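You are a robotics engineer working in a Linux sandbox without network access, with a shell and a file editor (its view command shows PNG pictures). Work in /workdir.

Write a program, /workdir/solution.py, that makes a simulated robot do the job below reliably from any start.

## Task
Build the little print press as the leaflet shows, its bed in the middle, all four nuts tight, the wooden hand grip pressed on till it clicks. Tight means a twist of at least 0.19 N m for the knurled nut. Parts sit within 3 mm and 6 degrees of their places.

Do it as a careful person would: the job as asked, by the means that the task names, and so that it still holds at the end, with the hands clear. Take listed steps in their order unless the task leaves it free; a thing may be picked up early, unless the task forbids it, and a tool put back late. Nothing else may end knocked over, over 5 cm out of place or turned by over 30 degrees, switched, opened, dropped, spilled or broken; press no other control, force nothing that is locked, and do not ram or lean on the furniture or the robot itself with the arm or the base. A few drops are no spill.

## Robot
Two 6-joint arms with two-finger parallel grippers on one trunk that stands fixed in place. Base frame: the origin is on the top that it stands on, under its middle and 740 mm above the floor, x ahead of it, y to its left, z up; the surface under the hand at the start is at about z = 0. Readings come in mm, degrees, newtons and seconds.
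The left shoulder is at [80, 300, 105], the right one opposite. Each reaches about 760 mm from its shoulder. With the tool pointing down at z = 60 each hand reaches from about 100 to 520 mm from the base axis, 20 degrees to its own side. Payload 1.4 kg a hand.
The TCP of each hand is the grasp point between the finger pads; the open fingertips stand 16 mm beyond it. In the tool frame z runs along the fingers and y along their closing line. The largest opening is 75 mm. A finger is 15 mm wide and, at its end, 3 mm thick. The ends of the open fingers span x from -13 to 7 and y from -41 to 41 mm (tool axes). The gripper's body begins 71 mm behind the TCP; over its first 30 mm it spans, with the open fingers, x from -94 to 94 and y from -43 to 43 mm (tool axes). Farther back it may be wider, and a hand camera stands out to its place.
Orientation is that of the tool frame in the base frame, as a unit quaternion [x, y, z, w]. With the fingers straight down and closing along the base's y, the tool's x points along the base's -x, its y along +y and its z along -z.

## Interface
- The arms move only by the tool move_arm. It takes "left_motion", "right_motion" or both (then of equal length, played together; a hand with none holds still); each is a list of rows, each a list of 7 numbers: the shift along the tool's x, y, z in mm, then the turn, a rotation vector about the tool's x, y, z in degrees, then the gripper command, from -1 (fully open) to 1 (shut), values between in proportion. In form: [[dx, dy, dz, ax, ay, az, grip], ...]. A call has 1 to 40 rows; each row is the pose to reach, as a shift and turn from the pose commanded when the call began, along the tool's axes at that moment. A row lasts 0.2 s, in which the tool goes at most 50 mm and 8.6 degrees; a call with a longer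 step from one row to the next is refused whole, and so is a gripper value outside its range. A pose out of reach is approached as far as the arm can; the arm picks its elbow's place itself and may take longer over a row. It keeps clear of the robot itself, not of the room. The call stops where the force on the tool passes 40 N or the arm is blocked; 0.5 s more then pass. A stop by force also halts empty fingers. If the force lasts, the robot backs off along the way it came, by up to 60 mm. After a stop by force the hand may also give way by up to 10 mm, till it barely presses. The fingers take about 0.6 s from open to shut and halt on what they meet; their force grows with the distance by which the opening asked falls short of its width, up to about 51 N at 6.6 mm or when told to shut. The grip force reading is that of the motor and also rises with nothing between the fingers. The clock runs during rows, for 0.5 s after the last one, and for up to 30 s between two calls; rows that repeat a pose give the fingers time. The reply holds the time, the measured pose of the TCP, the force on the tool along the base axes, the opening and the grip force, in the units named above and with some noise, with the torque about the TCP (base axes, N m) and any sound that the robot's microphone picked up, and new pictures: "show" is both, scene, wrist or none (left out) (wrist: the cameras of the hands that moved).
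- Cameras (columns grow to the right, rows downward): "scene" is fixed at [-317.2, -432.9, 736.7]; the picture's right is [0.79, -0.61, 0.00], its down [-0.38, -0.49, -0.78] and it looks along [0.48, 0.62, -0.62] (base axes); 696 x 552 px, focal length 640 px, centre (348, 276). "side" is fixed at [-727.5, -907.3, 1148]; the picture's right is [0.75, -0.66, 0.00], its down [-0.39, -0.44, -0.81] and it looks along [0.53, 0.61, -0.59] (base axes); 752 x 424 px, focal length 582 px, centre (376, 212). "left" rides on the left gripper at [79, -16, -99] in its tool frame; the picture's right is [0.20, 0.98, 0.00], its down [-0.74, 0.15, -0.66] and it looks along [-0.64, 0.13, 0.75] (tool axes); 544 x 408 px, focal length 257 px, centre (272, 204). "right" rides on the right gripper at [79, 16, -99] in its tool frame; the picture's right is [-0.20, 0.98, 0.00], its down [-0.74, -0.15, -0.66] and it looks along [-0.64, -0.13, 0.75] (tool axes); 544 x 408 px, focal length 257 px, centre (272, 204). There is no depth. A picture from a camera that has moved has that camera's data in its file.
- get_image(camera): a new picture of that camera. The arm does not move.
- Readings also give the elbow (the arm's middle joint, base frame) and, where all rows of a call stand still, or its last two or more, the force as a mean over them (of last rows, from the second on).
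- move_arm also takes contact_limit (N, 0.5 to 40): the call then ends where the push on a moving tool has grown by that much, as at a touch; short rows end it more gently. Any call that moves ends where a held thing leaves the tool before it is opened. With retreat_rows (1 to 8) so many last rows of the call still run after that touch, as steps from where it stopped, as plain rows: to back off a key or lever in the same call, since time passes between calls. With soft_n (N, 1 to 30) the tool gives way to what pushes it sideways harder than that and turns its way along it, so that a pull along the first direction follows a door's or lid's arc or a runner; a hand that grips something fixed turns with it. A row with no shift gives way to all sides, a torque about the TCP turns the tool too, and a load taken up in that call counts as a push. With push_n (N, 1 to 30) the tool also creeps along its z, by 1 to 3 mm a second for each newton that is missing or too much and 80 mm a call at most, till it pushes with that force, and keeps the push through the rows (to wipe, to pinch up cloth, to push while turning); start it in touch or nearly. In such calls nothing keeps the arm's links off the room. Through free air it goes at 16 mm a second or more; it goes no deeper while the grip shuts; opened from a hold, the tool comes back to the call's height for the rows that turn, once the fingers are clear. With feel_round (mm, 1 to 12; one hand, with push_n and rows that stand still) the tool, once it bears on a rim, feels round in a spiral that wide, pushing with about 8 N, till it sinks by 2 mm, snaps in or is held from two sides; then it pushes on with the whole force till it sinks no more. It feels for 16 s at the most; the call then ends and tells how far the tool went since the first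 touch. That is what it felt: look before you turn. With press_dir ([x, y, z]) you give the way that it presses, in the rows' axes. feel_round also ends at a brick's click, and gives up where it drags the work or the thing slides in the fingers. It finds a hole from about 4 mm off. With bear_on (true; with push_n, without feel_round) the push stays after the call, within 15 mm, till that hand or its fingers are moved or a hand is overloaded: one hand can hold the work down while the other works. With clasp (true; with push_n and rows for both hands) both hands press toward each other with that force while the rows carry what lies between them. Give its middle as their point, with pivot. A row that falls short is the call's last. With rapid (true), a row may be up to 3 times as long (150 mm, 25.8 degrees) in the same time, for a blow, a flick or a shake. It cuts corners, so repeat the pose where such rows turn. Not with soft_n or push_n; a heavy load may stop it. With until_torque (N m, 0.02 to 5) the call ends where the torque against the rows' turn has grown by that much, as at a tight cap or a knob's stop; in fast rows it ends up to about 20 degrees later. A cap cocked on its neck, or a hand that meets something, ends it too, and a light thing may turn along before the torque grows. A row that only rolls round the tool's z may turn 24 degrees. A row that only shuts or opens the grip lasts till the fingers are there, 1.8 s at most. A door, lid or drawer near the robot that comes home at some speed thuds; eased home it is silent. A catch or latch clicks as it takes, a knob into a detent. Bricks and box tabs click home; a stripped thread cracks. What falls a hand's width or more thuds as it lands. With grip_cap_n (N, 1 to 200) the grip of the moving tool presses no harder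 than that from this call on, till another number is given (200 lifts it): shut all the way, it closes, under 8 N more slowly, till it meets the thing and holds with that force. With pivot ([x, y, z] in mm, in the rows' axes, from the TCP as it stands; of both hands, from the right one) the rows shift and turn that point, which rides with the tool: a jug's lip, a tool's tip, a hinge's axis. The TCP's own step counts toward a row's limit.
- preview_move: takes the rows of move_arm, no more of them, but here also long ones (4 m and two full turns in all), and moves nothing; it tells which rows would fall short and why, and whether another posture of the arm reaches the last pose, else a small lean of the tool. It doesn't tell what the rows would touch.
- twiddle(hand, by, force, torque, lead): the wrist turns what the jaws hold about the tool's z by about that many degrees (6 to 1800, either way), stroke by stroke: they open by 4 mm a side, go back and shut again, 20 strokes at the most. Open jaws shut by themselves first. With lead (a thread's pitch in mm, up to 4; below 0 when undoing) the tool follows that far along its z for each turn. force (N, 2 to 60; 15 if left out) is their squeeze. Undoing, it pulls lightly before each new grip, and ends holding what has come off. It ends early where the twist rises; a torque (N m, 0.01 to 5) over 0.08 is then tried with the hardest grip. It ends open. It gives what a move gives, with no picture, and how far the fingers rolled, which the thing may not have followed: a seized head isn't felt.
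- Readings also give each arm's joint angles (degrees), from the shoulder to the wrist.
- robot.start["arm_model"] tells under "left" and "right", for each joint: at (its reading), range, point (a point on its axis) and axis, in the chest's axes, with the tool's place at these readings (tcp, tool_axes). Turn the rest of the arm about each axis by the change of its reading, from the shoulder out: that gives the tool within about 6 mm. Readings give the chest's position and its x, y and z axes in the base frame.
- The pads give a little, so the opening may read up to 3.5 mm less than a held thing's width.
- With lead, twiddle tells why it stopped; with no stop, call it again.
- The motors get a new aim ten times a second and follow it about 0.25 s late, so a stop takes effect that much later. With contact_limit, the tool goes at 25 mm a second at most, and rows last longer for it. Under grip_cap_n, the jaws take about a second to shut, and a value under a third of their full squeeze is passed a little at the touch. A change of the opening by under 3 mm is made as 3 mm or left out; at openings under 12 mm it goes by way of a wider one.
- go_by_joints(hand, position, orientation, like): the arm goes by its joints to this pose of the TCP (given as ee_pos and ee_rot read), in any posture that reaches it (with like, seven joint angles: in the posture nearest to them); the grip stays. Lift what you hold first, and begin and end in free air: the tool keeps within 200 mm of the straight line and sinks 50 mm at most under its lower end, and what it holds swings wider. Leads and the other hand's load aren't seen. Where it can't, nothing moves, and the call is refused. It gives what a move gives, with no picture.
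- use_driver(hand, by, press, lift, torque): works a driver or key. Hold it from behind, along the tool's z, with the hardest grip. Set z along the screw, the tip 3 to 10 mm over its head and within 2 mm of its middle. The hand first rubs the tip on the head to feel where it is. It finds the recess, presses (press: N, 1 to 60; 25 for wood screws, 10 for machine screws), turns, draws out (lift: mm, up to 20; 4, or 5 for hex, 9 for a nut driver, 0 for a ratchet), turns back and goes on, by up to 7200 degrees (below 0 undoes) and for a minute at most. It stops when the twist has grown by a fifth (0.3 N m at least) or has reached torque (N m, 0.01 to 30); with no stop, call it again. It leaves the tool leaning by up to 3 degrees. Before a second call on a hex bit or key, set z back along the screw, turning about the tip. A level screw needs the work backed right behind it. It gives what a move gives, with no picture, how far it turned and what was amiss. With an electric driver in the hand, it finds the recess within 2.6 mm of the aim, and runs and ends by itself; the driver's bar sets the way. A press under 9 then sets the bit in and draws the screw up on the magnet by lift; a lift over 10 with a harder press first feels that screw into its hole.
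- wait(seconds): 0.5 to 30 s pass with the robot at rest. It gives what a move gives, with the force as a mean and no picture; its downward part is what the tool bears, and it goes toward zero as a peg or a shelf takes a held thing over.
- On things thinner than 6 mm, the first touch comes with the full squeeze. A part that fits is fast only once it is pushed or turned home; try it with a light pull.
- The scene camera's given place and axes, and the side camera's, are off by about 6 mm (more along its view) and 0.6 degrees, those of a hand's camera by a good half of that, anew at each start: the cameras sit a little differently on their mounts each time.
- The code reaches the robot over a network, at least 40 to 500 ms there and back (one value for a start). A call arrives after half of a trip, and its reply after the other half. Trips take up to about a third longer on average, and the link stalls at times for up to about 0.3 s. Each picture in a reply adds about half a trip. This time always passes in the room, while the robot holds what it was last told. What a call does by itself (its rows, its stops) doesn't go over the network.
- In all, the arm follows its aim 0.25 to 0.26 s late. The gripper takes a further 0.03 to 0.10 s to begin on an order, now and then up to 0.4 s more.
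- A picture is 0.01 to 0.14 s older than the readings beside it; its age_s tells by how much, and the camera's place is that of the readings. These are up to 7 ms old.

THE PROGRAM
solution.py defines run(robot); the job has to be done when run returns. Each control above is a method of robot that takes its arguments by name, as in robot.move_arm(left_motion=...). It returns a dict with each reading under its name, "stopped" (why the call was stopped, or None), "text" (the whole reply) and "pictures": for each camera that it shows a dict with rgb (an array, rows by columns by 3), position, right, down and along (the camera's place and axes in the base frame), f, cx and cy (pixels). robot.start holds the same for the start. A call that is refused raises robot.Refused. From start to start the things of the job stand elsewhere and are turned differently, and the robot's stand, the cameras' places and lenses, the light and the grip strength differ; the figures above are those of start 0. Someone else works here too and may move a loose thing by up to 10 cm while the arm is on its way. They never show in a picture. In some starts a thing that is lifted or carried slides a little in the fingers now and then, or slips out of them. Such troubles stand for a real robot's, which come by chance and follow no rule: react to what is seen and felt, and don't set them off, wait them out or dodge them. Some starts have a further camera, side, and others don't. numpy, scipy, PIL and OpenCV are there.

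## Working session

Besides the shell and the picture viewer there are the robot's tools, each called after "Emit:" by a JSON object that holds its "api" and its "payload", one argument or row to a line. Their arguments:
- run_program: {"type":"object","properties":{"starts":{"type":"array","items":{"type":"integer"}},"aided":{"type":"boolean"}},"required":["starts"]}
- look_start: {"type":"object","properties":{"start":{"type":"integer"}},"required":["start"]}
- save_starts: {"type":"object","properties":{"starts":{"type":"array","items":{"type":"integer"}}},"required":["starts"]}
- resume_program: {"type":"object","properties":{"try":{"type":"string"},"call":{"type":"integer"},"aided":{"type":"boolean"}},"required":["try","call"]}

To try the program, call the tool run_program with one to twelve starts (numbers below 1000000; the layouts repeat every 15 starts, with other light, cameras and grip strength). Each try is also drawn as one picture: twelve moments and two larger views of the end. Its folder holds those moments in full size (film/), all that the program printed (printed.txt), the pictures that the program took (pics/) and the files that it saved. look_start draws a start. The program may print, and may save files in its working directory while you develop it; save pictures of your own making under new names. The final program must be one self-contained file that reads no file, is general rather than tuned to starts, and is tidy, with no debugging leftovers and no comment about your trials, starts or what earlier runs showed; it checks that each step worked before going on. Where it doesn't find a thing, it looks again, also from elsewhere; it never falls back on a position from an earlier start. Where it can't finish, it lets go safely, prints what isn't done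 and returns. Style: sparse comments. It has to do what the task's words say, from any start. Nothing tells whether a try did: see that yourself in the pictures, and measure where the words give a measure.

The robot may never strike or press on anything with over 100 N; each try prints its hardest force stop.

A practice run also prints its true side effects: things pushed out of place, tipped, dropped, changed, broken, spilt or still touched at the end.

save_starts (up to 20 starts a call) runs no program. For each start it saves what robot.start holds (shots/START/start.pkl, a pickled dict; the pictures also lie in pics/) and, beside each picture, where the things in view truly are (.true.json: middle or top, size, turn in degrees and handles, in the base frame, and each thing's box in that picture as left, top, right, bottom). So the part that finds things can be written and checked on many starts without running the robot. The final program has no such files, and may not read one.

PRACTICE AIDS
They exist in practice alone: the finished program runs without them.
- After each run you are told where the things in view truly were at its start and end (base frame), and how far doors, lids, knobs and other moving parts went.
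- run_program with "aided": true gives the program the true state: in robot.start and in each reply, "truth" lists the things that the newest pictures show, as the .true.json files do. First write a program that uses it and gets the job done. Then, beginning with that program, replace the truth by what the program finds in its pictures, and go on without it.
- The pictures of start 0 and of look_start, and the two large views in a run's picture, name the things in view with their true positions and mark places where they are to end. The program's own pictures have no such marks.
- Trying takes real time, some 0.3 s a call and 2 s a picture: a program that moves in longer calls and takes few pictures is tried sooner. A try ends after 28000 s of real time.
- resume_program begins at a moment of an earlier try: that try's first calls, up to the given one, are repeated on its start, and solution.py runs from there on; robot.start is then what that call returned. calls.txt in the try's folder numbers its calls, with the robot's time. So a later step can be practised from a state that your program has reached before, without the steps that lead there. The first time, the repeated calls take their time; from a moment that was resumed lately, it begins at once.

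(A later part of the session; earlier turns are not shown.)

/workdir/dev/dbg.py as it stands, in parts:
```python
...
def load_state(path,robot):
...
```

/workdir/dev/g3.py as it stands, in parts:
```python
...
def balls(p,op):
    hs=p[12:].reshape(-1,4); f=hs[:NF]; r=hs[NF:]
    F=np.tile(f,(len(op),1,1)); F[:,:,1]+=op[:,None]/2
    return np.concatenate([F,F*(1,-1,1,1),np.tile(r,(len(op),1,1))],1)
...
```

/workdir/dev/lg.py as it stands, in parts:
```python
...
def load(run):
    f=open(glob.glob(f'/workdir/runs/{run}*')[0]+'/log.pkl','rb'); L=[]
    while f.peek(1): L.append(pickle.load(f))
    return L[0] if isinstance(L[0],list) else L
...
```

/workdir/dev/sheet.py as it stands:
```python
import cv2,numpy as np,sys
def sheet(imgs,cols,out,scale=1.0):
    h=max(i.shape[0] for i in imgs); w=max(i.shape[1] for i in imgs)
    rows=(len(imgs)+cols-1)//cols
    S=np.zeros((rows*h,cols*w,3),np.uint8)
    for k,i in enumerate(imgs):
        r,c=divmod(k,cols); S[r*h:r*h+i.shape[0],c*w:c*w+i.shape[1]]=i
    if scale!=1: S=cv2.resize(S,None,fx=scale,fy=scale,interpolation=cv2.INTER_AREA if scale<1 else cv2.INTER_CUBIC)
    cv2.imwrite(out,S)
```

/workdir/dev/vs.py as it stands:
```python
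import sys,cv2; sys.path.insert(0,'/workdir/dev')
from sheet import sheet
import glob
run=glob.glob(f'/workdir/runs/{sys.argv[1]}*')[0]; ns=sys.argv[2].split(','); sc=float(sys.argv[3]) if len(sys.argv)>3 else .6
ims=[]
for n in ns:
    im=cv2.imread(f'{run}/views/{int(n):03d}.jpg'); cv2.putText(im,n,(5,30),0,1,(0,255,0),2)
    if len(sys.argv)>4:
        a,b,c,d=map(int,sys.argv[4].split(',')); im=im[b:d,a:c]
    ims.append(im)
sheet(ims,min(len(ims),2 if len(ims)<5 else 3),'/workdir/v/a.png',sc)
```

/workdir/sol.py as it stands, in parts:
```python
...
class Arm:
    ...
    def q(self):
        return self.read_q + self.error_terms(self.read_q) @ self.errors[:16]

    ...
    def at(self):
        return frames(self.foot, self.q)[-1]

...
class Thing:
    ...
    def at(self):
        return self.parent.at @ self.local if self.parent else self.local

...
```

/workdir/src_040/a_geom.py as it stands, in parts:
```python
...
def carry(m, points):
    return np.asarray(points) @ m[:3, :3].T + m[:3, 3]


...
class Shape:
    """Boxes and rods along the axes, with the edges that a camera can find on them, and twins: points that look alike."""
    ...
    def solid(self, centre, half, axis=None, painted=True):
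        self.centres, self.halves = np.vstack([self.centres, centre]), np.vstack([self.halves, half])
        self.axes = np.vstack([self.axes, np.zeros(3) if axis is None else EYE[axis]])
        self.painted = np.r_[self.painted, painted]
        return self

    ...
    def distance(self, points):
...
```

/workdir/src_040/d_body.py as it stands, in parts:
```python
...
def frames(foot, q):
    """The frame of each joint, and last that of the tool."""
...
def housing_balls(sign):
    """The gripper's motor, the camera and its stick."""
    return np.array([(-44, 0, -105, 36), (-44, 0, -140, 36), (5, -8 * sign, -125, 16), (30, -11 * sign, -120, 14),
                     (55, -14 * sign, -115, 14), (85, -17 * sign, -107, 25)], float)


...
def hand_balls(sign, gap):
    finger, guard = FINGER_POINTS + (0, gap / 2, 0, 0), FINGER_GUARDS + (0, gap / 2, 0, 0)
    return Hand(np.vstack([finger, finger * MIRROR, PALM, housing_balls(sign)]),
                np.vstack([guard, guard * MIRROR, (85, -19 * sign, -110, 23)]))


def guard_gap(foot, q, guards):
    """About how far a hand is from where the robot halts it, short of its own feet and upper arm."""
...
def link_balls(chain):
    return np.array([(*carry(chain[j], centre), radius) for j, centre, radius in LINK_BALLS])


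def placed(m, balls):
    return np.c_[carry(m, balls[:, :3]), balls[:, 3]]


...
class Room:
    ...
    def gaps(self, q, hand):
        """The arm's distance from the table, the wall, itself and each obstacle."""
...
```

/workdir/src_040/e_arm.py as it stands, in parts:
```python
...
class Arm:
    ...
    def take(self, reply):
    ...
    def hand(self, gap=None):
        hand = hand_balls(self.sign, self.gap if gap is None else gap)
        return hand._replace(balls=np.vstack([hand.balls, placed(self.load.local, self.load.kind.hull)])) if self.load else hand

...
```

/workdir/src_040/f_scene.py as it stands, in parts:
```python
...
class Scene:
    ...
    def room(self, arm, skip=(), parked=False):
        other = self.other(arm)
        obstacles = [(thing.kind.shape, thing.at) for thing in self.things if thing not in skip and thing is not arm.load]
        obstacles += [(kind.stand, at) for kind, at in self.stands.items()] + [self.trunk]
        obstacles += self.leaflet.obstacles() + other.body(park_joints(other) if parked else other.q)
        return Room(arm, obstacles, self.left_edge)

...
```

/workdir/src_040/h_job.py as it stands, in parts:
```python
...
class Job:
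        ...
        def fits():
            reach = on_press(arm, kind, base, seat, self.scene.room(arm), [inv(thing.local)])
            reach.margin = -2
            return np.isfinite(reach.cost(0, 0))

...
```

View /workdir/v/a.png

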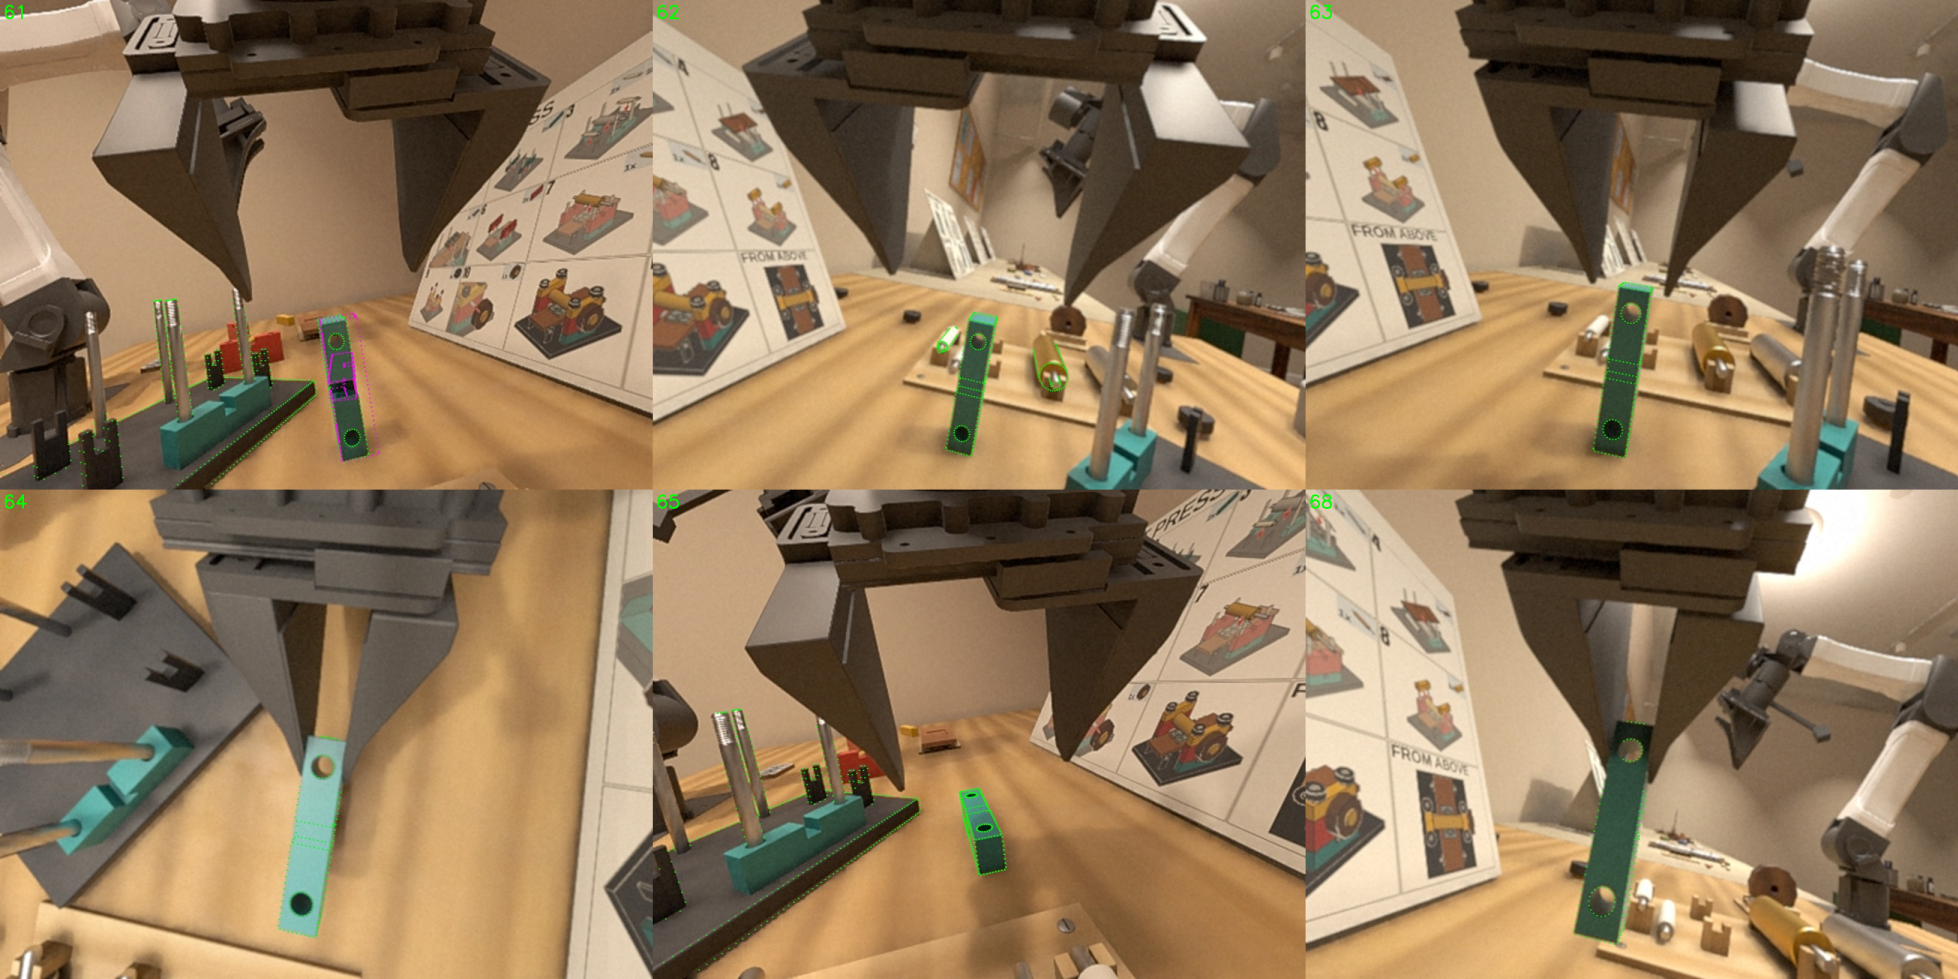

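```bash
cd /workdir && awk -F'[][ ]' '$2>=470' runs/041_start150/out.txt | grep -E "TROUBLE|SOUND|PLAN|found short|stop|GRIP|view" | cut -c1-175 | head -75
```

```text
[472 1200] view 70 left tcp [402.9 186.8 121.4] gap 75.00 q [ -4.  15.   4.  65. -50.  85.]
[477 1207] view 71 left tcp [400.24 151.31  96.89] gap 30.60 q [ -9.  14.  11.  51. -50.  76.]
[480 1213] GRIP short bearing block gap 15.40 off [ 0.42 -0.04  0.69]
[486 1231] view 72 left tcp [ 69.82 109.6   55.94] gap 15.40 q [-133.  -12.   58.   52.   37.   73.]
[488 1236]   stop left stopped in row 6 (left hand): the force on the tool changed by as much as was asked; the commanded pose now lies on the row's line, as far along as the 
[491 1242] PLAN short bearing block right cost 4.56 from [100.66  88.68   0.  ] to [176.94 210.78  13.06] grip [-21.     0.    30.61] 30.00 True 0 0
[498 1267] view 73 right tcp [148.54  57.92  92.69] gap 75.00 q [ 68.  18.   1.  65.  30. -80.]
[498 1267] found short bearing block [104.68  94.19  -0.04] 150.65 tumbled 
[498 1267] PLAN short bearing block left cost 2.40 from [104.68  94.19  -0.04] to [340. 120.   0.] grip [30.23  0.   21.51] -25.00 False 0 2
[505 1304] view 74 left tcp [ 53.5  124.84  84.51] gap 75.00 q [-131.  -21.   49.   65.   23.   78.]
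[510 1311] view 75 left tcp [ 67.19 113.63  50.5 ] gap 30.10 q [-125.  -21.   56.   52.   24.   84.]
[513 1317] GRIP short bearing block gap 15.40 off [0.51 0.49 0.49]
[518 1334] view 76 left tcp [345.79 130.4  111.99] gap 15.40 q [ -9.  -0.  31.  38. -64.  71.]
[521 1340]   stop left stopped in row 6 (left hand): the force on the tool changed by as much as was asked; the commanded pose now lies on the row's line, as far along as the 
[524 1346] PLAN short bearing block right cost 1.91 from [339.53 119.04   0.  ] to [130. -30.   0.] grip [ 8.19  0.   75.32] 55.00 False 0 1
[530 1361] view 77 right tcp [334.22  53.35 117.02] gap 75.00 q [ 40.  11.  16.  19.  39. -35.]
[530 1361] found short bearing block [337.91 119.81  -0.  ] 89.53 tumbled 
[530 1361] PLAN short bearing block left cost 0.94 from [337.91 119.81  -0.  ] to [400. 150.   0.] grip [11.66  0.   76.03] 50.00 False 0 1
[536 1380] view 78 left tcp [338.28 185.93 119.79] gap 74.50 q [ -5.   1.  20.  62. -50.  84.]
[541 1387] view 79 left tcp [336.74 151.67  95.  ] gap 29.90 q [-11.  -0.  28.  47. -50.  74.]
[545 1394] GRIP short bearing block gap 15.40 off [-0.07 -0.18  0.57]
[550 1407] view 80 left tcp [401.01 185.65  57.09] gap 15.40 q [  3.  23.  19.  49. -40. -85.]
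[553 1414]   stop left stopped in row 7 (left hand): the force on the tool changed by as much as was asked; the commanded pose now lies on the row's line, as far along as the 
[556 1419] PLAN short bearing block right cost 3.04 from [400.54 148.75   0.  ] to [176.81 211.07  14.17] grip [-22.43   0.    30.08] 40.00 True 0 0
[562 1432] view 81 right tcp [397.42  82.5   85.64] gap 75.00 q [ 42.  34. -17.  42.  29. -41.]
[562 1432] found short bearing block [400.44 149.02  -0.  ] 90.04 tumbled 
[562 1432] PLAN short bearing block left cost 6.25 from [400.44 149.02  -0.  ] to [340. 150.   0.] grip [31.74  0.   20.87] -35.00 False 0 2
[568 1462] view 82 left tcp [398.36 222.62  77.73] gap 75.00 q [  8.  21.  13.  59. -34. -79.]
[573 1469] view 83 left tcp [402.21 199.7   45.34] gap 30.10 q [  4.  23.  18.  49. -36. -85.]
[576 1475] GRIP short bearing block gap 15.40 off [0.17 0.24 0.42]
[581 1486] view 84 left tcp [327.71 146.01 105.36] gap 15.40 q [-51.  -2.  28.  48.  52. -75.]
[583 1491]   stop left stopped in row 7 (left hand): the force on the tool changed by as much as was asked; the commanded pose now lies on the row's line, as far along as the 
[586 1496] PLAN short bearing block left cost 4.27 from [343.13 149.25   0.  ] to [400. 150.   0.] grip [-0.87  0.   76.59] 5.00 False 0 1
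[590 1505] view 85 left tcp [337.14 145.66 149.68] gap 75.00 q [-26.  12.  -6.  77.   3. -55.]
[590 1505] found short bearing block [343.59 149.95  -0.02] 27.05 tumbled 
[590 1505] PLAN short bearing block left cost 4.24 from [343.59 149.95  -0.02] to [400. 150.   0.] grip [-0.87  0.   76.59] 5.00 False 0 1
[594 1512] view 86 left tcp [336.81 148.19 146.17] gap 75.00 q [-26.  13.  -5.  76.   3. -53.]
[599 1518] view 87 left tcp [340.06 148.25 106.33] gap 30.40 q [-26.  13.   3.  67.   3. -53.]
[603 1526] GRIP short bearing block gap 15.20 off [0.34 0.17 0.96]
[608 1538] view 88 left tcp [399.64 167.54  86.15] gap 15.20 q [ -3.  17.  14.  53. -60.  86.]
[613 1548] PLAN short bearing block right cost 3.00 from [400.2  147.62   0.  ] to [177.54 211.81  13.65] grip [-22.43   0.    30.08] 40.00 True 0 0
[619 1562] view 89 right tcp [398.02  80.52  84.13] gap 75.00 q [ 41.  34. -17.  42.  29. -41.]
[619 1562] found short bearing block [399.55 133.59   0.  ] 89.85  
[619 1562] PLAN short bearing block right cost 3.03 from [399.55 133.59   0.  ] to [176.92 211.85  13.72] grip [-22.43   0.    30.08] 40.00 True 0 0
[623 1567] view 90 right tcp [399.14  66.38  80.91] gap 75.00 q [ 40.  33. -14.  42.  30. -42.]
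[623 1567] found short bearing block [475.61 178.82  -0.01] 115.90  
[623 1567] PLAN short bearing block left cost 0.11 from [475.61 178.82  -0.01] to [340. 120.   0.] grip [-2.59  0.   27.4 ] 15.00 False 0 0
[629 1582] view 91 left tcp [466.63 199.98  95.08] gap 75.00 q [-15.  30. -18.  65. -12.  48.]
[629 1582] found short bearing block [472.11 179.44  -0.02] 115.79 tumbled 
[629 1582] PLAN short bearing block left cost 4.55 from [472.11 179.44  -0.02] to [130.  90.   0.] grip [-7.07  0.   21.52] 45.00 False 0 2
[633 1600] view 92 left tcp [447.68 231.    68.44] gap 75.00 q [  0.  14.  17.  34. -40.  56.]
[638 1608] view 93 left tcp [461.56 204.74  45.65] gap 30.40 q [ -4.  17.  19.  25. -40.  52.]
[641 1614] GRIP short bearing block gap 15.40 off [-0.4   0.01  0.  ]
[647 1632] view 94 left tcp [120.38  95.54  81.24] gap 15.40 q [-118.  -24.   62.   46.   44.   93.]
[648 1635]   stop left stopped in row 4 (left hand): the force on the tool passed its limit at 61 N (the readings are from after the stop) (hand on the robot's body); the comm
[649 1637]   stop left stopped in row 2 (left hand): the force on the tool passed its limit at 46 N (the readings are from after the stop) (hand on the robot's body); the comm
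[650 1638]   stop left stopped in row 2 (left hand): the force on the tool changed by as much as was asked (hand on the robot's body); the commanded pose now lies on the row's
[653 1643] PLAN short bearing block right cost 1.51 from [128.37  88.08   0.  ] to [100.  30.   0.] grip [ 6.43  0.   75.47] -40.00 False 0 1
[660 1669] view 95 right tcp [169.58  60.72 129.23] gap 75.00 q [51. 25. -3. 73. 40. 77.]
[666 1684] view 96 left tcp [192.66  -2.61 162.81] gap 75.00 q [-44.  16.   0.  73. -41. -42.]
[666 1684] found short bearing block [181.46  59.89  -0.03] 172.53 tumbled 
[666 1684] PLAN short bearing block left cost 1.09 from [181.46  59.89  -0.03] to [310. 120.   0.] grip [26.87  0.   21.27] -5.00 False 0 2
[671 1726] view 97 left tcp [146.73  61.4   91.44] gap 75.00 q [-84.  -8.  30.  63.   4. 104.]
[671 1726] found short bearing block [191.    60.99  14.95] 171.43 tumbled [-0.14  0.01  0.99]
[671 1726] PLAN short bearing block left cost 1.20 from [191.    60.99  14.95] to [370. 180.   0.] grip [27.74  0.   20.06] 10.00 False 0 2
[675 1766] view 98 left tcp [139.9   68.02  98.59] gap 75.00 q [-74.  -9.  28.  60.  15. -63.]
[680 1775] view 99 left tcp [164.57  64.    52.77] gap 36.10 q [-66.  -2.  32.  50.  11. -57.]
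[682 1780]   stop left stopped in row 4 (left hand): the force on the tool changed by as much as was asked; the commanded pose now lies on the row's line, as far along as the 
[684 1783] GRIP short bearing block gap 15.40 off [-0.7   0.4  -0.08]
[686 1786] TROUBLE the fingers missed the short bearing block
[686 1786] PLAN short bearing block right cost 6.79 from [200.37  59.55  -0.23] to [130. -30.   0.] grip [23.74  0.   20.41] 35.00 False 2 2
[692 1828] view 100 right tcp [141.32  61.8   56.57] gap 75.00 q [ 87.  22.   4.  64. -37.  96.]
[697 1835] view 101 right tcp [152.78  65.06  47.99] gap 28.50 q [ 86.  24.   5.  62. -39.  96.]
[703 1846] GRIP short bearing block gap 15.40 off [ 0.07 -0.63  0.19]
[705 1849] TROUBLE the fingers missed the short bearing block
```

```bash
cd /workdir && python dev/vs.py 041_start150 94,96,97,98,100,101 0.6; awk -F'[][ ]' '$2>=641 && $2<=720' runs/041_start150/out.txt | grep -vE "learn|measure (press|white|steel|brass|nut|tall|yoke|bed|lino|hand)" | cut -c1-150 | head -60
```

```text
[641 1614] GRIP short bearing block gap 15.40 off [-0.4   0.01  0.  ]
[647 1632] view 94 left tcp [120.38  95.54  81.24] gap 15.40 q [-118.  -24.   62.   46.   44.   93.]
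[647 1632]    measure short bearing block q 0.89 c 0.59 s 0.45 [139.1  84.9  73.3] yaw 143.1 far 138
[648 1635]   stop left stopped in row 4 (left hand): the force on the tool passed its limit at 61 N (the readings are from after the stop) (hand on th
[649 1637]   stop left stopped in row 2 (left hand): the force on the tool passed its limit at 46 N (the readings are from after the stop) (hand on th
[650 1638]   stop left stopped in row 2 (left hand): the force on the tool changed by as much as was asked (hand on the robot's body); the commanded p
[653 1643] PLAN short bearing block right cost 1.51 from [128.37  88.08   0.  ] to [100.  30.   0.] grip [ 6.43  0.   75.47] -40.00 False 0 1
[660 1669] view 95 right tcp [169.58  60.72 129.23] gap 75.00 q [51. 25. -3. 73. 40. 77.]
[660 1669]    anew short bearing block q 0.79 c 0.82 s 0.98 [183.7  63.9  12.3] yaw -8.8 far 249
[660 1669]    anew short bearing block q 0.69 c 0.76 s 0.97 [184.6  63.6  10.7] yaw 171.3 far 250
[660 1669]    anew short bearing block q 0.47 c 0.65 s 0.96 [184.3  63.5   6.5] yaw -0.8 far 255
[660 1669]    anew short bearing block q 0.75 c 0.40 s 1.00 [183.   58.    3.9] yaw 170.9 far 258
[660 1669]    measure short bearing block q 0.17 c -0.03 s 1.00 [139.6  88.5  -0.3] yaw -29.3 far 265
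[660 1669]    anew short bearing block q 0.69 c 0.76 s 0.96 [184.3  63.4  10.8] yaw 171.3 far 250
[660 1669]    anew short bearing block q 0.80 c 0.83 s 0.98 [183.3  63.6  12.6] yaw -8.8 far 249
[660 1669]    anew short bearing block q 0.64 c 0.51 s 0.99 [182.9  58.4   3.9] yaw -9.1 far 258
[660 1669]    anew short bearing block q 0.76 c 0.43 s 0.99 [182.7  57.8   3.9] yaw 170.9 far 258
[666 1684] view 96 left tcp [192.66  -2.61 162.81] gap 75.00 q [-44.  16.   0.  73. -41. -42.]
[666 1684]    measure short bearing block q 0.06 c 0.00 s 1.00 [128.   87.2  -0.1] yaw -29.5 far 289
[666 1684]    anew short bearing block q 0.82 c 0.78 s 0.70 [184.2  64.2  -9.4] yaw -7.8 far 291
[666 1684]    anew short bearing block q 0.90 c 0.82 s 0.63 [181.4  61.3  -5.5] yaw 172.4 far 287
[666 1684]    anew short bearing block q 0.66 c 0.68 s 1.00 [158.9  67.3   0.6] yaw -97.7 far 282
[666 1684]    anew short bearing block q 0.69 c 0.67 s 0.70 [181.9  64.3  -7.6] yaw 172.0 far 289
[666 1684]    anew short bearing block q 0.86 c 0.79 s 0.70 [181.9  60.8   0.5] yaw 172.4 far 281
[666 1684] found short bearing block [181.46  59.89  -0.03] 172.53 tumbled 
[666 1684] PLAN short bearing block left cost 1.09 from [181.46  59.89  -0.03] to [310. 120.   0.] grip [26.87  0.   21.27] -5.00 False 0 2
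[671 1726] view 97 left tcp [146.73  61.4   91.44] gap 75.00 q [-84.  -8.  30.  63.   4. 104.]
[671 1726]    anew short bearing block q 0.67 c 0.72 s 1.00 [185.9  61.8   6.6] yaw 81.3 far 191
[671 1726]    anew short bearing block q 0.77 c 0.77 s 0.79 [189.3  61.2   9.5] yaw 171.3 far 187
[671 1726]    anew short bearing block q 0.63 c 0.82 s 0.93 [182.1  62.5  11.6] yaw -8.8 far 186
[671 1726]    anew* short bearing block q 0.77 c 0.81 s 0.78 [191.6  61.   16.2] yaw 171.4 far 180
[671 1726]    anew short bearing block q 0.40 c 0.54 s 0.97 [180.5  58.4   1.1] yaw -9.4 far 197
[671 1726]    anew* short bearing block q 0.71 c 0.72 s 1.00 [186.7  61.7  13.9] yaw 81.4 far 183
[671 1726]    anew* short bearing block q 0.70 c 0.70 s 1.00 [181.2  62.5  11. ] yaw -98.3 far 187
[671 1726]    anew* short bearing block q 0.76 c 0.75 s 0.75 [211.5  57.9  13.8] yaw -98.3 far 181
[671 1726]    measure short bearing block q 0.64 c 0.37 s 0.96 [180.4  56.5   2. ] yaw 170.9 far 196
[671 1726]    anew* short bearing block q 0.69 c 0.69 s 1.00 [202.9  59.1  15.9] yaw 81.1 far 179
[671 1726]    anew short bearing block q 0.69 c 0.73 s 1.00 [187.   61.6   6.5] yaw 81.3 far 190
[671 1726]    anew short bearing block q 0.79 c 0.79 s 0.82 [190.   61.1  11.7] yaw 171.3 far 185
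[671 1726]    anew short bearing block q 0.64 c 0.80 s 0.89 [181.4  62.5   9.6] yaw -8.8 far 188
[671 1726]    anew* short bearing block q 0.81 c 0.82 s 0.78 [191.6  60.9  16.6] yaw 171.5 far 180
[671 1726]    anew* short bearing block q 0.70 c 0.79 s 0.57 [218.6  56.7  20. ] yaw 171.3 far 175
[671 1726]    anew short bearing block q 0.47 c 0.61 s 0.93 [181.5  58.4   2.2] yaw -9.7 far 196
[671 1726]    anew* short bearing block q 0.71 c 0.58 s 1.00 [184.1  62.1  24.5] yaw 81.7 far 173
[671 1726] found short bearing block [191.    60.99  14.95] 171.43 tumbled [-0.14  0.01  0.99]
[671 1726] PLAN short bearing block left cost 1.20 from [191.    60.99  14.95] to [370. 180.   0.] grip [27.74  0.   20.06] 10.00 False 0 2
[675 1766] view 98 left tcp [139.9   68.02  98.59] gap 75.00 q [-74.  -9.  28.  60.  15. -63.]
[675 1766]    measure short bearing block q 0.66 c 0.86 s 0.87 [199.3  59.2   2.1] yaw 171.5 far 234
[680 1775] view 99 left tcp [164.57  64.    52.77] gap 36.10 q [-66.  -2.  32.  50.  11. -57.]
[680 1775]    measure short bearing block q 0.62 c 0.72 s 0.89 [201.   60.4  -1.7] yaw 171.4 far 189
[682 1780]   stop left stopped in row 4 (left hand): the force on the tool changed by as much as was asked; the commanded pose now lies on the row's l
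[684 1783] GRIP short bearing block gap 15.40 off [-0.7   0.4  -0.08]
[686 1786] TROUBLE the fingers missed the short bearing block
[686 1786] PLAN short bearing block right cost 6.79 from [200.37  59.55  -0.23] to [130. -30.   0.] grip [23.74  0.   20.41] 35.00 False 2 2
[692 1828] view 100 right tcp [141.32  61.8   56.57] gap 75.00 q [ 87.  22.   4.  64. -37.  96.]
[692 1828]    measure short bearing block q 0.66 c 0.34 s 0.92 [197.   59.7   7.3] yaw 171.1 far 202
[697 1835] view 101 right tcp [152.78  65.06  47.99] gap 28.50 q [ 86.  24.   5.  62. -39.  96.]
[697 1835]    measure short bearing block q 0.74 c 0.29 s 0.73 [195.5  57.6   7.2] yaw 171.0 far 188
[703 1846] GRIP short bearing block gap 15.40 off [ 0.07 -0.63  0.19]
[705 1849] TROUBLE the fingers missed the short bearing block
```

View /workdir/v/a.png

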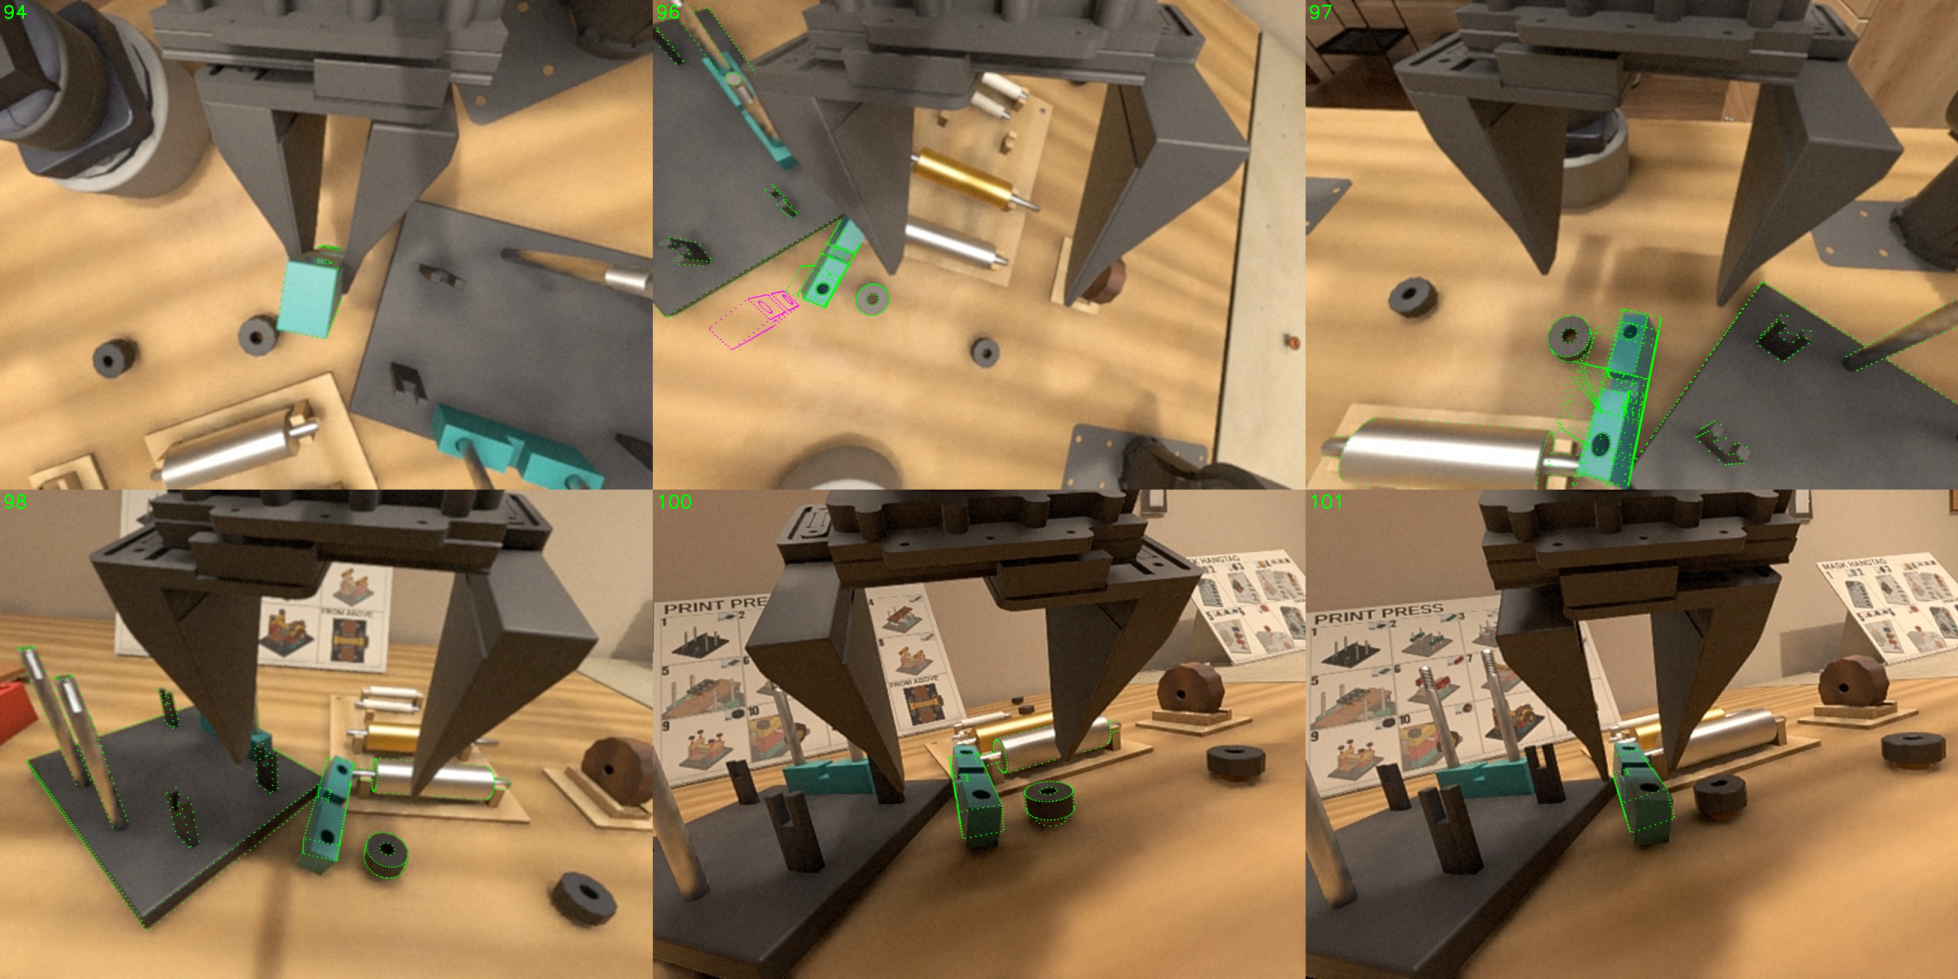

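```bash
cd /workdir && cat dev/lg.py | head -30; cat > /tmp/t5.py <<'EOF'
import sys; sys.path[:0]=['/workdir','/workdir/dev']
from lg import *
import dbg
L=load('041_start150')
job=dbg.load_state('/workdir/runs/041_start150/states/629.pkl',None); sc=job.scene; A=sc.arms[0]
for i in (645,648,649,650,651):
    n,k,r=L[i]
    if 'left_ee_pos' not in r: continue
    A.take(r); ch=frames(A.foot,A.q); hand=hand_balls(1,15.4); b=placed(ch[-1],hand.balls); lk=link_balls(ch)
    T=sc.trunk[0]
    d=T.distance(b[:,:3])-b[:,3]; e=T.distance(lk[:,:3])-lk[:,3]
    print(i,A.at[:3,3],A.q.round(),'hand',d.min().round(1),hand.balls[d.argmin()],b[d.argmin()],'link',e.min().round(1),lk[e.argmin()],'guard',guard_gap(A.foot,A.read_q,hand.guards), sc.room(A).gaps(A.q,hand)[:3])
    print(r['text'][:600] if i==648 else r['left_force'])
EOF
python /tmp/t5.py
```

```text
import sys; sys.path[:0]=['/workdir','/workdir/dev']
import pickle,glob,cv2,numpy as np
from sheet import sheet
def load(run):
    f=open(glob.glob(f'/workdir/runs/{run}*')[0]+'/log.pkl','rb'); L=[]
    while f.peek(1): L.append(pickle.load(f))
    return L[0] if isinstance(L[0],list) else L
def pics(L):
    "index = view number; (side, picture, reading before)"
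    P=[]
    for i,(n,k,r) in enumerate(L):
        if n=='get_image': P.append((k['camera'],r['pictures'][k['camera']],L[i-1][2]))
    return P
def crop(p,box,s,g=.8):
    "box in the 2x flipped view"
    im=p['rgb'][::-1,::-1,::-1]; a,b,c,d=[v//2 for v in box]
    return cv2.resize((255*(im[b:d,a:c]/255.)**g).astype('u1'),None,fx=s,fy=s,interpolation=cv2.INTER_CUBIC)
from sol import *
import dbg; dbg.G.quiet=True
KIND={k.name:k for k in (BASE,)+PARTS}
class Run:
    def __init__(s,run):
        s.dir=glob.glob(f'/workdir/runs/{run}*')[0]; s.L=load(run); s.views,s.kept=pickle.load(open(s.dir+'/fits.pkl','rb'))
    def pic(s,n):
        d=s.views[n]; return s.L[d['call']][2]['pictures'][d['side']]
    def view(s,n):
        d=s.views[n]; v=View(s.pic(n)); v.camera=d['camera']; v.free=np.unpackbits(d['free'])[:v.free.size].reshape(v.free.shape); v.tool=d['tool']; return v
    def seen(s,n,kind): return [k[4] for k in s.kept if k[0]==n and k[2]==kind.name and k[1]=='measure']
def draw(f,s=3,gamma=.7,pad=12,box=None):
    v=f.view; uv=Outline(v,f.shape,f.seen,f.others).uv
645 [120.49  96.07  81.15] [-117.  -23.   61.   50.   44.   93.] hand 47.7 [-70.45  44.   -69.     6.  ] [ 13.02 106.56  81.26   6.  ] link 42.2 [-33.11 120.01 171.56  38.  ] guard 42.614573609781516 [ 63.34 373.72  62.59]
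[-1.1, 0.0, 0.2]
648 [120.65  94.12  67.95] [-117.  -22.   64.   45.   44.   96.] hand 43.8 [-53.91  44.   -69.     6.  ] [ 23.52 101.47  78.63   6.  ] link 41.8 [-31.29 119.95 159.2   38.  ] guard 37.821104016991555 [ 49.46 378.74  54.25]
clock: 1634.8
left_ee_pos: [111.8, 85.1, 69.0]
left_ee_rot: [0.893, -0.247, 0.354, 0.125]
left_force: [2.6, -3.6, 4.9]
left_moment: [0.59, 0.46, -0.02]
left_finger_gap: 15.4
left_grasp_force: 51.0
left_joint angles: [118.0, -22.4, 0.0, 153.9, 41.9, 133.7, -95.5]
left_elbow: [98.0, 371.1, 349.1]
right_ee_pos: [258.9, -330.6, 224.1]
right_ee_rot: [0.059, 0.971, -0.01, 0.233]
right_force: [-0.8, -0.5, -0.2]
right_moment: [-0.01, -0.01, 0.0]
right_finger_gap: 75.0
right_grasp_force: 0.0
right_joint angles: [-9.7, -25.4, 0.0, 102.1, 76.3, 88.3, -2.3]
right_elbow: [-32.1, -284.2, 343.1]
left joints 
649 [118.78  92.76  70.01] [-118.  -21.   64.   46.   46.   96.] hand 43.1 [-53.91  44.   -69.     6.  ] [ 21.47 101.53  77.68   6.  ] link 42.9 [-35.75 120.15 156.47  38.  ] guard 38.40836679661186 [ 48.12 384.49  55.28]
[-2.3, -1.5, 9.7]
650 [119.35  94.4   70.89] [-118.  -21.   64.   47.   46.   96.] hand 44.5 [-53.91  44.   -69.     6.  ] [ 21.97 102.9   77.89   6.  ] link 44.1 [-36.21 121.25 155.94  38.  ] guard 37.219718797036734 [ 48.24 384.77  53.21]
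[0.2, -1.3, 0.9]
651 [118.77  94.27  71.34] [-118.  -21.   63.   47.   46.   95.] hand 44.0 [-53.91  44.   -69.     6.  ] [ 21.38 102.16  78.71   6.  ] link 44.0 [-37.08 121.05 156.29  38.  ] guard 37.64875548455687 [ 49.03 385.35  53.95]
[0.9, -0.8, 0.4]
```

```bash
cd /workdir && cat >> /tmp/t5.py <<'EOF'
A.take(L[648][2]); ch=frames(A.foot,A.q)
print(L[648][2]['text'][600:])
print('housing',placed(ch[-1],housing_balls(1)).round())
print('links',link_balls(ch).round())
print('axes',ch[-1][:3,:3].round(2))
for p in [(-93,-50,-63),(-93,50,-63),(10,-50,-63),(10,50,-63),(-93,-50,-88),(-93,50,-88)]: print(p,carry(ch[-1],p).round())
print([ (t.kind.name,t.at[:3,3].round()) for t in sc.things if np.linalg.norm(t.at[:2,3]-(120,90))<150])
print([t for t in L[648][2].get('truth',[])][:2])
for i in range(642,648): print(i,L[i][0],L[i][2]['text'][-200:].replace('\n',' | ') if L[i][0]=='preview_move' else '')
EOF
python /tmp/t5.py | tail -42
```

```text
[-2.3, -1.5, 9.7]
650 [119.35  94.4   70.89] [-118.  -21.   64.   47.   46.   96.] hand 44.5 [-53.91  44.   -69.     6.  ] [ 21.97 102.9   77.89   6.  ] link 44.1 [-36.21 121.25 155.94  38.  ] guard 37.219718797036734 [ 48.24 384.77  53.21]
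[0.2, -1.3, 0.9]
651 [118.77  94.27  71.34] [-118.  -21.   63.   47.   46.   95.] hand 44.0 [-53.91  44.   -69.     6.  ] [ 21.38 102.16  78.71   6.  ] link 44.0 [-37.08 121.05 156.29  38.  ] guard 37.64875548455687 [ 49.03 385.35  53.95]
[0.9, -0.8, 0.4]
allow a turn about the tool's z of: [10.0, -240.0]
chest position: [-0.2, 0.2, 105.0]
chest axes: [[1.0, 0.0, 0.0], [0.0, 1.0, 0.0], [0.0, 0.0, 1.0]]
stops so far: 1, the hardest at 61 N
stopped in row 4 (left hand): the force on the tool passed its limit at 61 N (the readings are from after the stop) (hand on the robot's body); the commanded pose is now the measured one
housing [[ 31. 148. 112.  36.]
 [  9. 160. 138.  36.]
 [ 52. 142. 161.  16.]
 [ 72. 134. 175.  14.]
 [ 91. 125. 189.  14.]
 [116. 113. 204.  25.]]
links [[ 83. 346. 281.  38.]
 [ 95. 371. 350.  50.]
 [ 60. 301. 354.  48.]
 [ 37. 255. 314.  38.]
 [ 15. 212. 270.  38.]
 [ -5. 172. 230.  46.]
 [-24. 135. 192.  36.]
 [-31. 120. 159.  38.]
 [ -7. 169. 156.  38.]]
axes [[ 0.6  -0.52  0.61]
 [-0.39 -0.85 -0.35]
 [ 0.7  -0.03 -0.72]]
(-93, -50, -63) [ 53. 195.  49.]
(-93, 50, -63) [  0. 109.  47.]
(10, -50, -63) [115. 155. 121.]
(10, 50, -63) [ 63.  69. 119.]
(-93, -50, -88) [ 37. 203.  67.]
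(-93, 50, -88) [-15. 118.  65.]
[('nut', array([155.,  24.,   0.])), ('steel roller', array([216., -14.,  22.])), ('press base', array([220., 179.,  -0.]))]
[{'name': 'press base', 'centre': [228.0, 177.0, 55.0], 'size': [140.0, 180.0, 109.0], 'yaw': -37.0, 'tilt': 0, 'foot_top_z': [0.0, 109.0]}, {'name': 'short bearing block', 'centre': [139.0, 92.0, 59.0], 'size': [16.0, 80.0, 22.0], 'yaw': -123.0, 'tilt': 90, 'foot_top_z': [19.0, 100.0]}]
642 move_arm 
643 preview_move every row is in reach
644 move_arm 
645 move_arm 
646 wait 
647 get_image 
```

View /workdir/runs/041_start150/views/094.jpg

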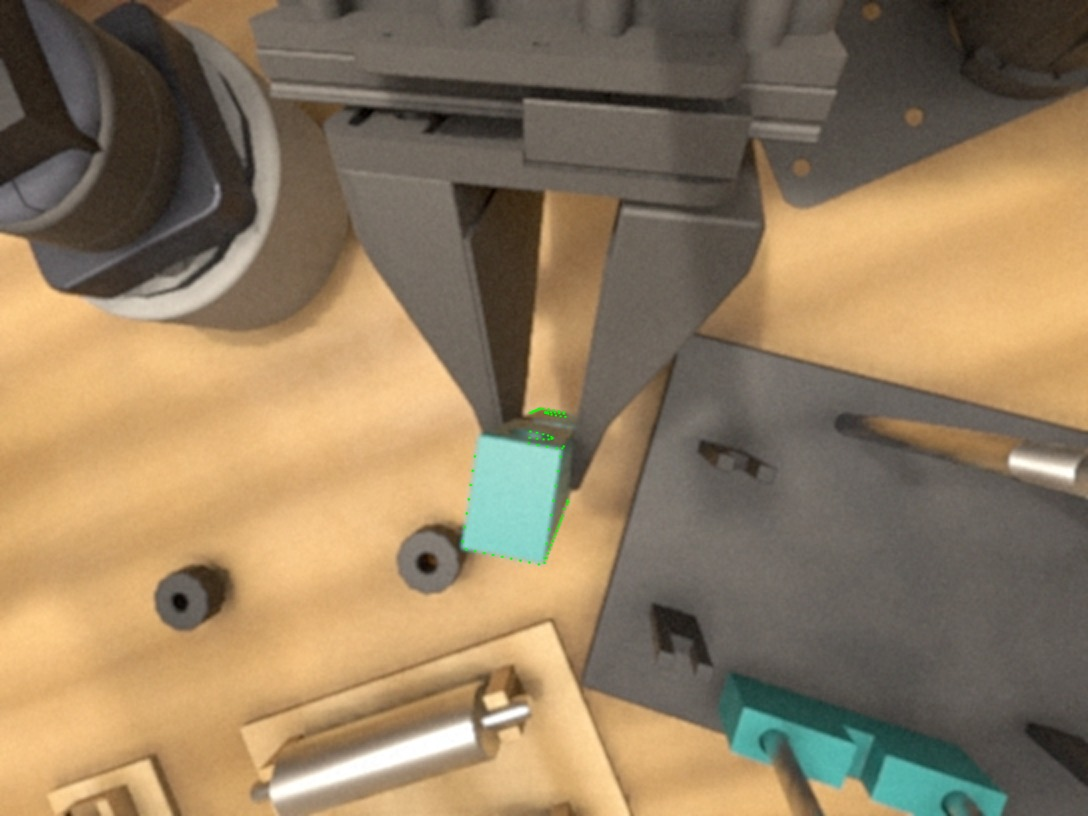

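```bash
cd /workdir && cat > /tmp/t6.py <<'EOF'
import sys; sys.path[:0]=['/workdir','/workdir/dev']
from lg import *
import dbg,os
out=[]
box=Shape().solid((60,300,38),(38,105,38)).solid((60,-300,38),(38,105,38))
for run in sorted(glob.glob('/workdir/runs/04*_start*')+glob.glob('/workdir/runs/039_start*')):
    if not os.path.exists(run+'/log.pkl') or not os.path.exists(run+'/fits.pkl'): continue
    name=os.path.basename(run); L=load(name)
    sts=sorted(int(os.path.basename(p)[:-4]) for p in glob.glob(run+'/states/*.pkl'))
    if not sts: continue
    job=dbg.load_state(f'{run}/states/{sts[-1]}.pkl',None); sc=job.scene; sc.state[10:16]=0; sc.state[32:38]=0
    best=[]
    for i,(n,k,r) in enumerate(L):
        if n!='move_arm': continue
        A=sc.arms['right_motion' in k]; A.take(r)
        if A.read[2,3]>150: continue
        h=hand_balls(A.sign,A.gap); b=placed(A.at,h.balls)
        db=box.distance(b[:,:3])-b[:,3]
        if db.min()>8: continue
        p=b[:,:3]*1; p[:,1]=np.abs(p[:,1]); p-=(60,300,38); p[:,1]-=np.clip(p[:,1],-67,67)
        dc=np.linalg.norm(p,axis=1)-38-b[:,3]
        best.append((round(db.min(),1),round(dc.min(),1),i,b[db.argmin()].round().tolist(),"body" in r['text'].split('\n')[-1], np.round(A.force,0).tolist()))
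    for x in sorted(best)[:3]: print(name,x,flush=True)
EOF
python /tmp/t6.py
```

```text
039_start121 (np.float64(-0.1), np.float64(17.6), 915, [24.0, -405.0, 10.0, 0.0], False, [-1.0, 1.0, 0.0])
039_start121 (np.float64(0.1), np.float64(17.7), 914, [24.0, -405.0, 11.0, 0.0], False, [-0.0, -0.0, -0.0])
039_start121 (np.float64(1.1), np.float64(16.1), 910, [22.0, -406.0, 32.0, 0.0], False, [2.0, -0.0, 0.0])
039_start125 (np.float64(-1.1), np.float64(12.5), 262, [22.0, 190.0, 49.0, 6.0], False, [2.0, -0.0, 0.0])
039_start125 (np.float64(2.7), np.float64(16.2), 162, [100.0, 407.0, 17.0, 0.0], False, [-0.0, 0.0, 0.0])
039_start125 (np.float64(2.7), np.float64(16.2), 163, [100.0, 407.0, 17.0, 0.0], False, [1.0, 0.0, 1.0])
039_start126 (np.float64(-19.3), np.float64(5.6), 1139, [95.0, -193.0, 81.0, 25.0], False, [-0.0, -1.0, 0.0])
039_start126 (np.float64(-18.5), np.float64(4.8), 1086, [91.0, -190.0, 81.0, 25.0], False, [-1.0, 1.0, 0.0])
039_start126 (np.float64(-18.3), np.float64(4.4), 1081, [90.0, -190.0, 81.0, 25.0], False, [-0.0, 0.0, 0.0])
039_start127 (np.float64(2.8), np.float64(24.6), 718, [100.0, -407.0, 74.0, 0.0], False, [0.0, -0.0, -0.0])
039_start127 (np.float64(6.3), np.float64(31.2), 709, [99.0, -411.0, 77.0, 0.0], False, [1.0, -0.0, 2.0])
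039_start128 (np.float64(-2.3), np.float64(15.4), 845, [100.0, -404.0, 79.0, 6.0], False, [0.0, -2.0, 1.0])
039_start128 (np.float64(-2.0), np.float64(9.0), 844, [100.0, -404.0, 79.0, 6.0], False, [-0.0, -1.0, -0.0])
039_start128 (np.float64(-1.0), np.float64(9.3), 843, [101.0, -405.0, 80.0, 6.0], False, [-0.0, -0.0, 1.0])
039_start132 (np.float64(1.6), np.float64(20.7), 129, [92.0, 195.0, 78.0, 0.0], False, [-1.0, -2.0, -1.0])
039_start132 (np.float64(1.9), np.float64(22.1), 128, [92.0, 193.0, 77.0, 0.0], False, [0.0, 3.0, -0.0])
039_start132 (np.float64(2.2), np.float64(22.2), 130, [95.0, 196.0, 78.0, 0.0], False, [-0.0, 2.0, 4.0])
039_start133 (np.float64(-16.5), np.float64(3.5), 417, [92.0, -198.0, 84.0, 25.0], False, [1.0, 1.0, 1.0])
039_start133 (np.float64(-16.3), np.float64(3.8), 416, [92.0, -198.0, 85.0, 25.0], False, [0.0, -0.0, -0.0])
039_start133 (np.float64(-14.7), np.float64(4.4), 413, [92.0, -198.0, 86.0, 25.0], False, [0.0, 0.0, 1.0])
039_start134 (np.float64(-2.2), np.float64(24.4), 1021, [115.0, -181.0, 82.0, 25.0], False, [0.0, 1.0, 0.0])
039_start134 (np.float64(1.8), np.float64(12.6), 98, [71.0, -168.0, 75.0, 25.0], False, [0.0, -1.0, -1.0])
039_start134 (np.float64(2.1), np.float64(13.0), 95, [72.0, -168.0, 75.0, 25.0], False, [-0.0, 0.0, 2.0])
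041_start142 (np.float64(3.6), np.float64(22.7), 793, [91.0, -409.0, 76.0, 0.0], False, [-0.0, 1.0, 0.0])
041_start142 (np.float64(3.9), np.float64(23.3), 794, [86.0, -408.0, 79.0, 0.0], False, [1.0, -0.0, 0.0])
041_start143 (np.float64(-2.7), np.float64(14.8), 906, [99.0, -401.0, 79.0, 6.0], False, [0.0, -1.0, 0.0])
041_start143 (np.float64(-2.4), np.float64(8.6), 905, [100.0, -402.0, 79.0, 6.0], False, [1.0, -1.0, -0.0])
041_start143 (np.float64(-1.5), np.float64(9.2), 904, [96.0, -384.0, 74.0, 0.0], False, [0.0, 1.0, 1.0])
041_start144 (np.float64(-0.6), np.float64(25.2), 1168, [10.0, -174.0, 81.0, 25.0], False, [0.0, -0.0, 0.0])
041_start144 (np.float64(-0.1), np.float64(26.1), 1165, [10.0, -174.0, 83.0, 25.0], False, [-0.0, -1.0, 1.0])
041_start146 (np.float64(7.8), np.float64(33.3), 541, [104.0, -190.0, 77.0, 0.0], False, [-1.0, 1.0, 0.0])
041_start146 (np.float64(7.8), np.float64(34.2), 91, [107.0, 188.0, 84.0, 6.0], False, [0.0, -2.0, 0.0])
041_start147 (np.float64(0.2), np.float64(21.8), 113, [95.0, 195.0, 74.0, 0.0], False, [0.0, 2.0, -0.0])
041_start147 (np.float64(0.7), np.float64(20.7), 112, [92.0, 194.0, 75.0, 0.0], False, [1.0, 2.0, -0.0])
041_start147 (np.float64(1.4), np.float64(21.6), 111, [92.0, 194.0, 76.0, 0.0], False, [0.0, -1.0, 0.0])
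041_start148 (np.float64(4.3), np.float64(31.2), 517, [101.0, -192.0, 78.0, 0.0], False, [1.0, -2.0, 0.0])
041_start148 (np.float64(4.9), np.float64(32.0), 516, [103.0, -193.0, 77.0, 0.0], False, [1.0, -2.0, -0.0])
041_start148 (np.float64(5.3), np.float64(32.5), 515, [102.0, -194.0, 79.0, 0.0], False, [0.0, 0.0, 1.0])
041_start149 (np.float64(2.3), np.float64(29.6), 1082, [118.0, -181.0, 88.0, 25.0], False, [-0.0, 3.0, -2.0])
041_start149 (np.float64(3.9), np.float64(14.5), 298, [102.0, -203.0, 9.0, 0.0], False, [0.0, -1.0, 1.0])
041_start149 (np.float64(5.0), np.float64(15.5), 297, [103.0, -203.0, 10.0, 0.0], False, [1.0, 1.0, 1.0])
041_start150 (np.float64(-6.7), np.float64(3.8), 650, [42.0, 196.0, 68.0, 6.0], True, [0.0, -1.0, 1.0])
041_start150 (np.float64(-6.0), np.float64(4.7), 651, [41.0, 195.0, 68.0, 6.0], False, [1.0, -1.0, 0.0])
041_start150 (np.float64(-5.3), np.float64(4.5), 648, [42.0, 194.0, 67.0, 6.0], True, [3.0, -4.0, 5.0])
041_start151 (np.float64(0.2), np.float64(18.8), 873, [22.0, -405.0, 11.0, 0.0], False, [0.0, 1.0, 0.0])
041_start151 (np.float64(1.2), np.float64(19.3), 872, [23.0, -406.0, 11.0, 0.0], False, [0.0, -0.0, 1.0])
041_start151 (np.float64(1.3), np.float64(19.0), 874, [24.0, -406.0, 10.0, 0.0], False, [-0.0, 0.0, 1.0])
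```

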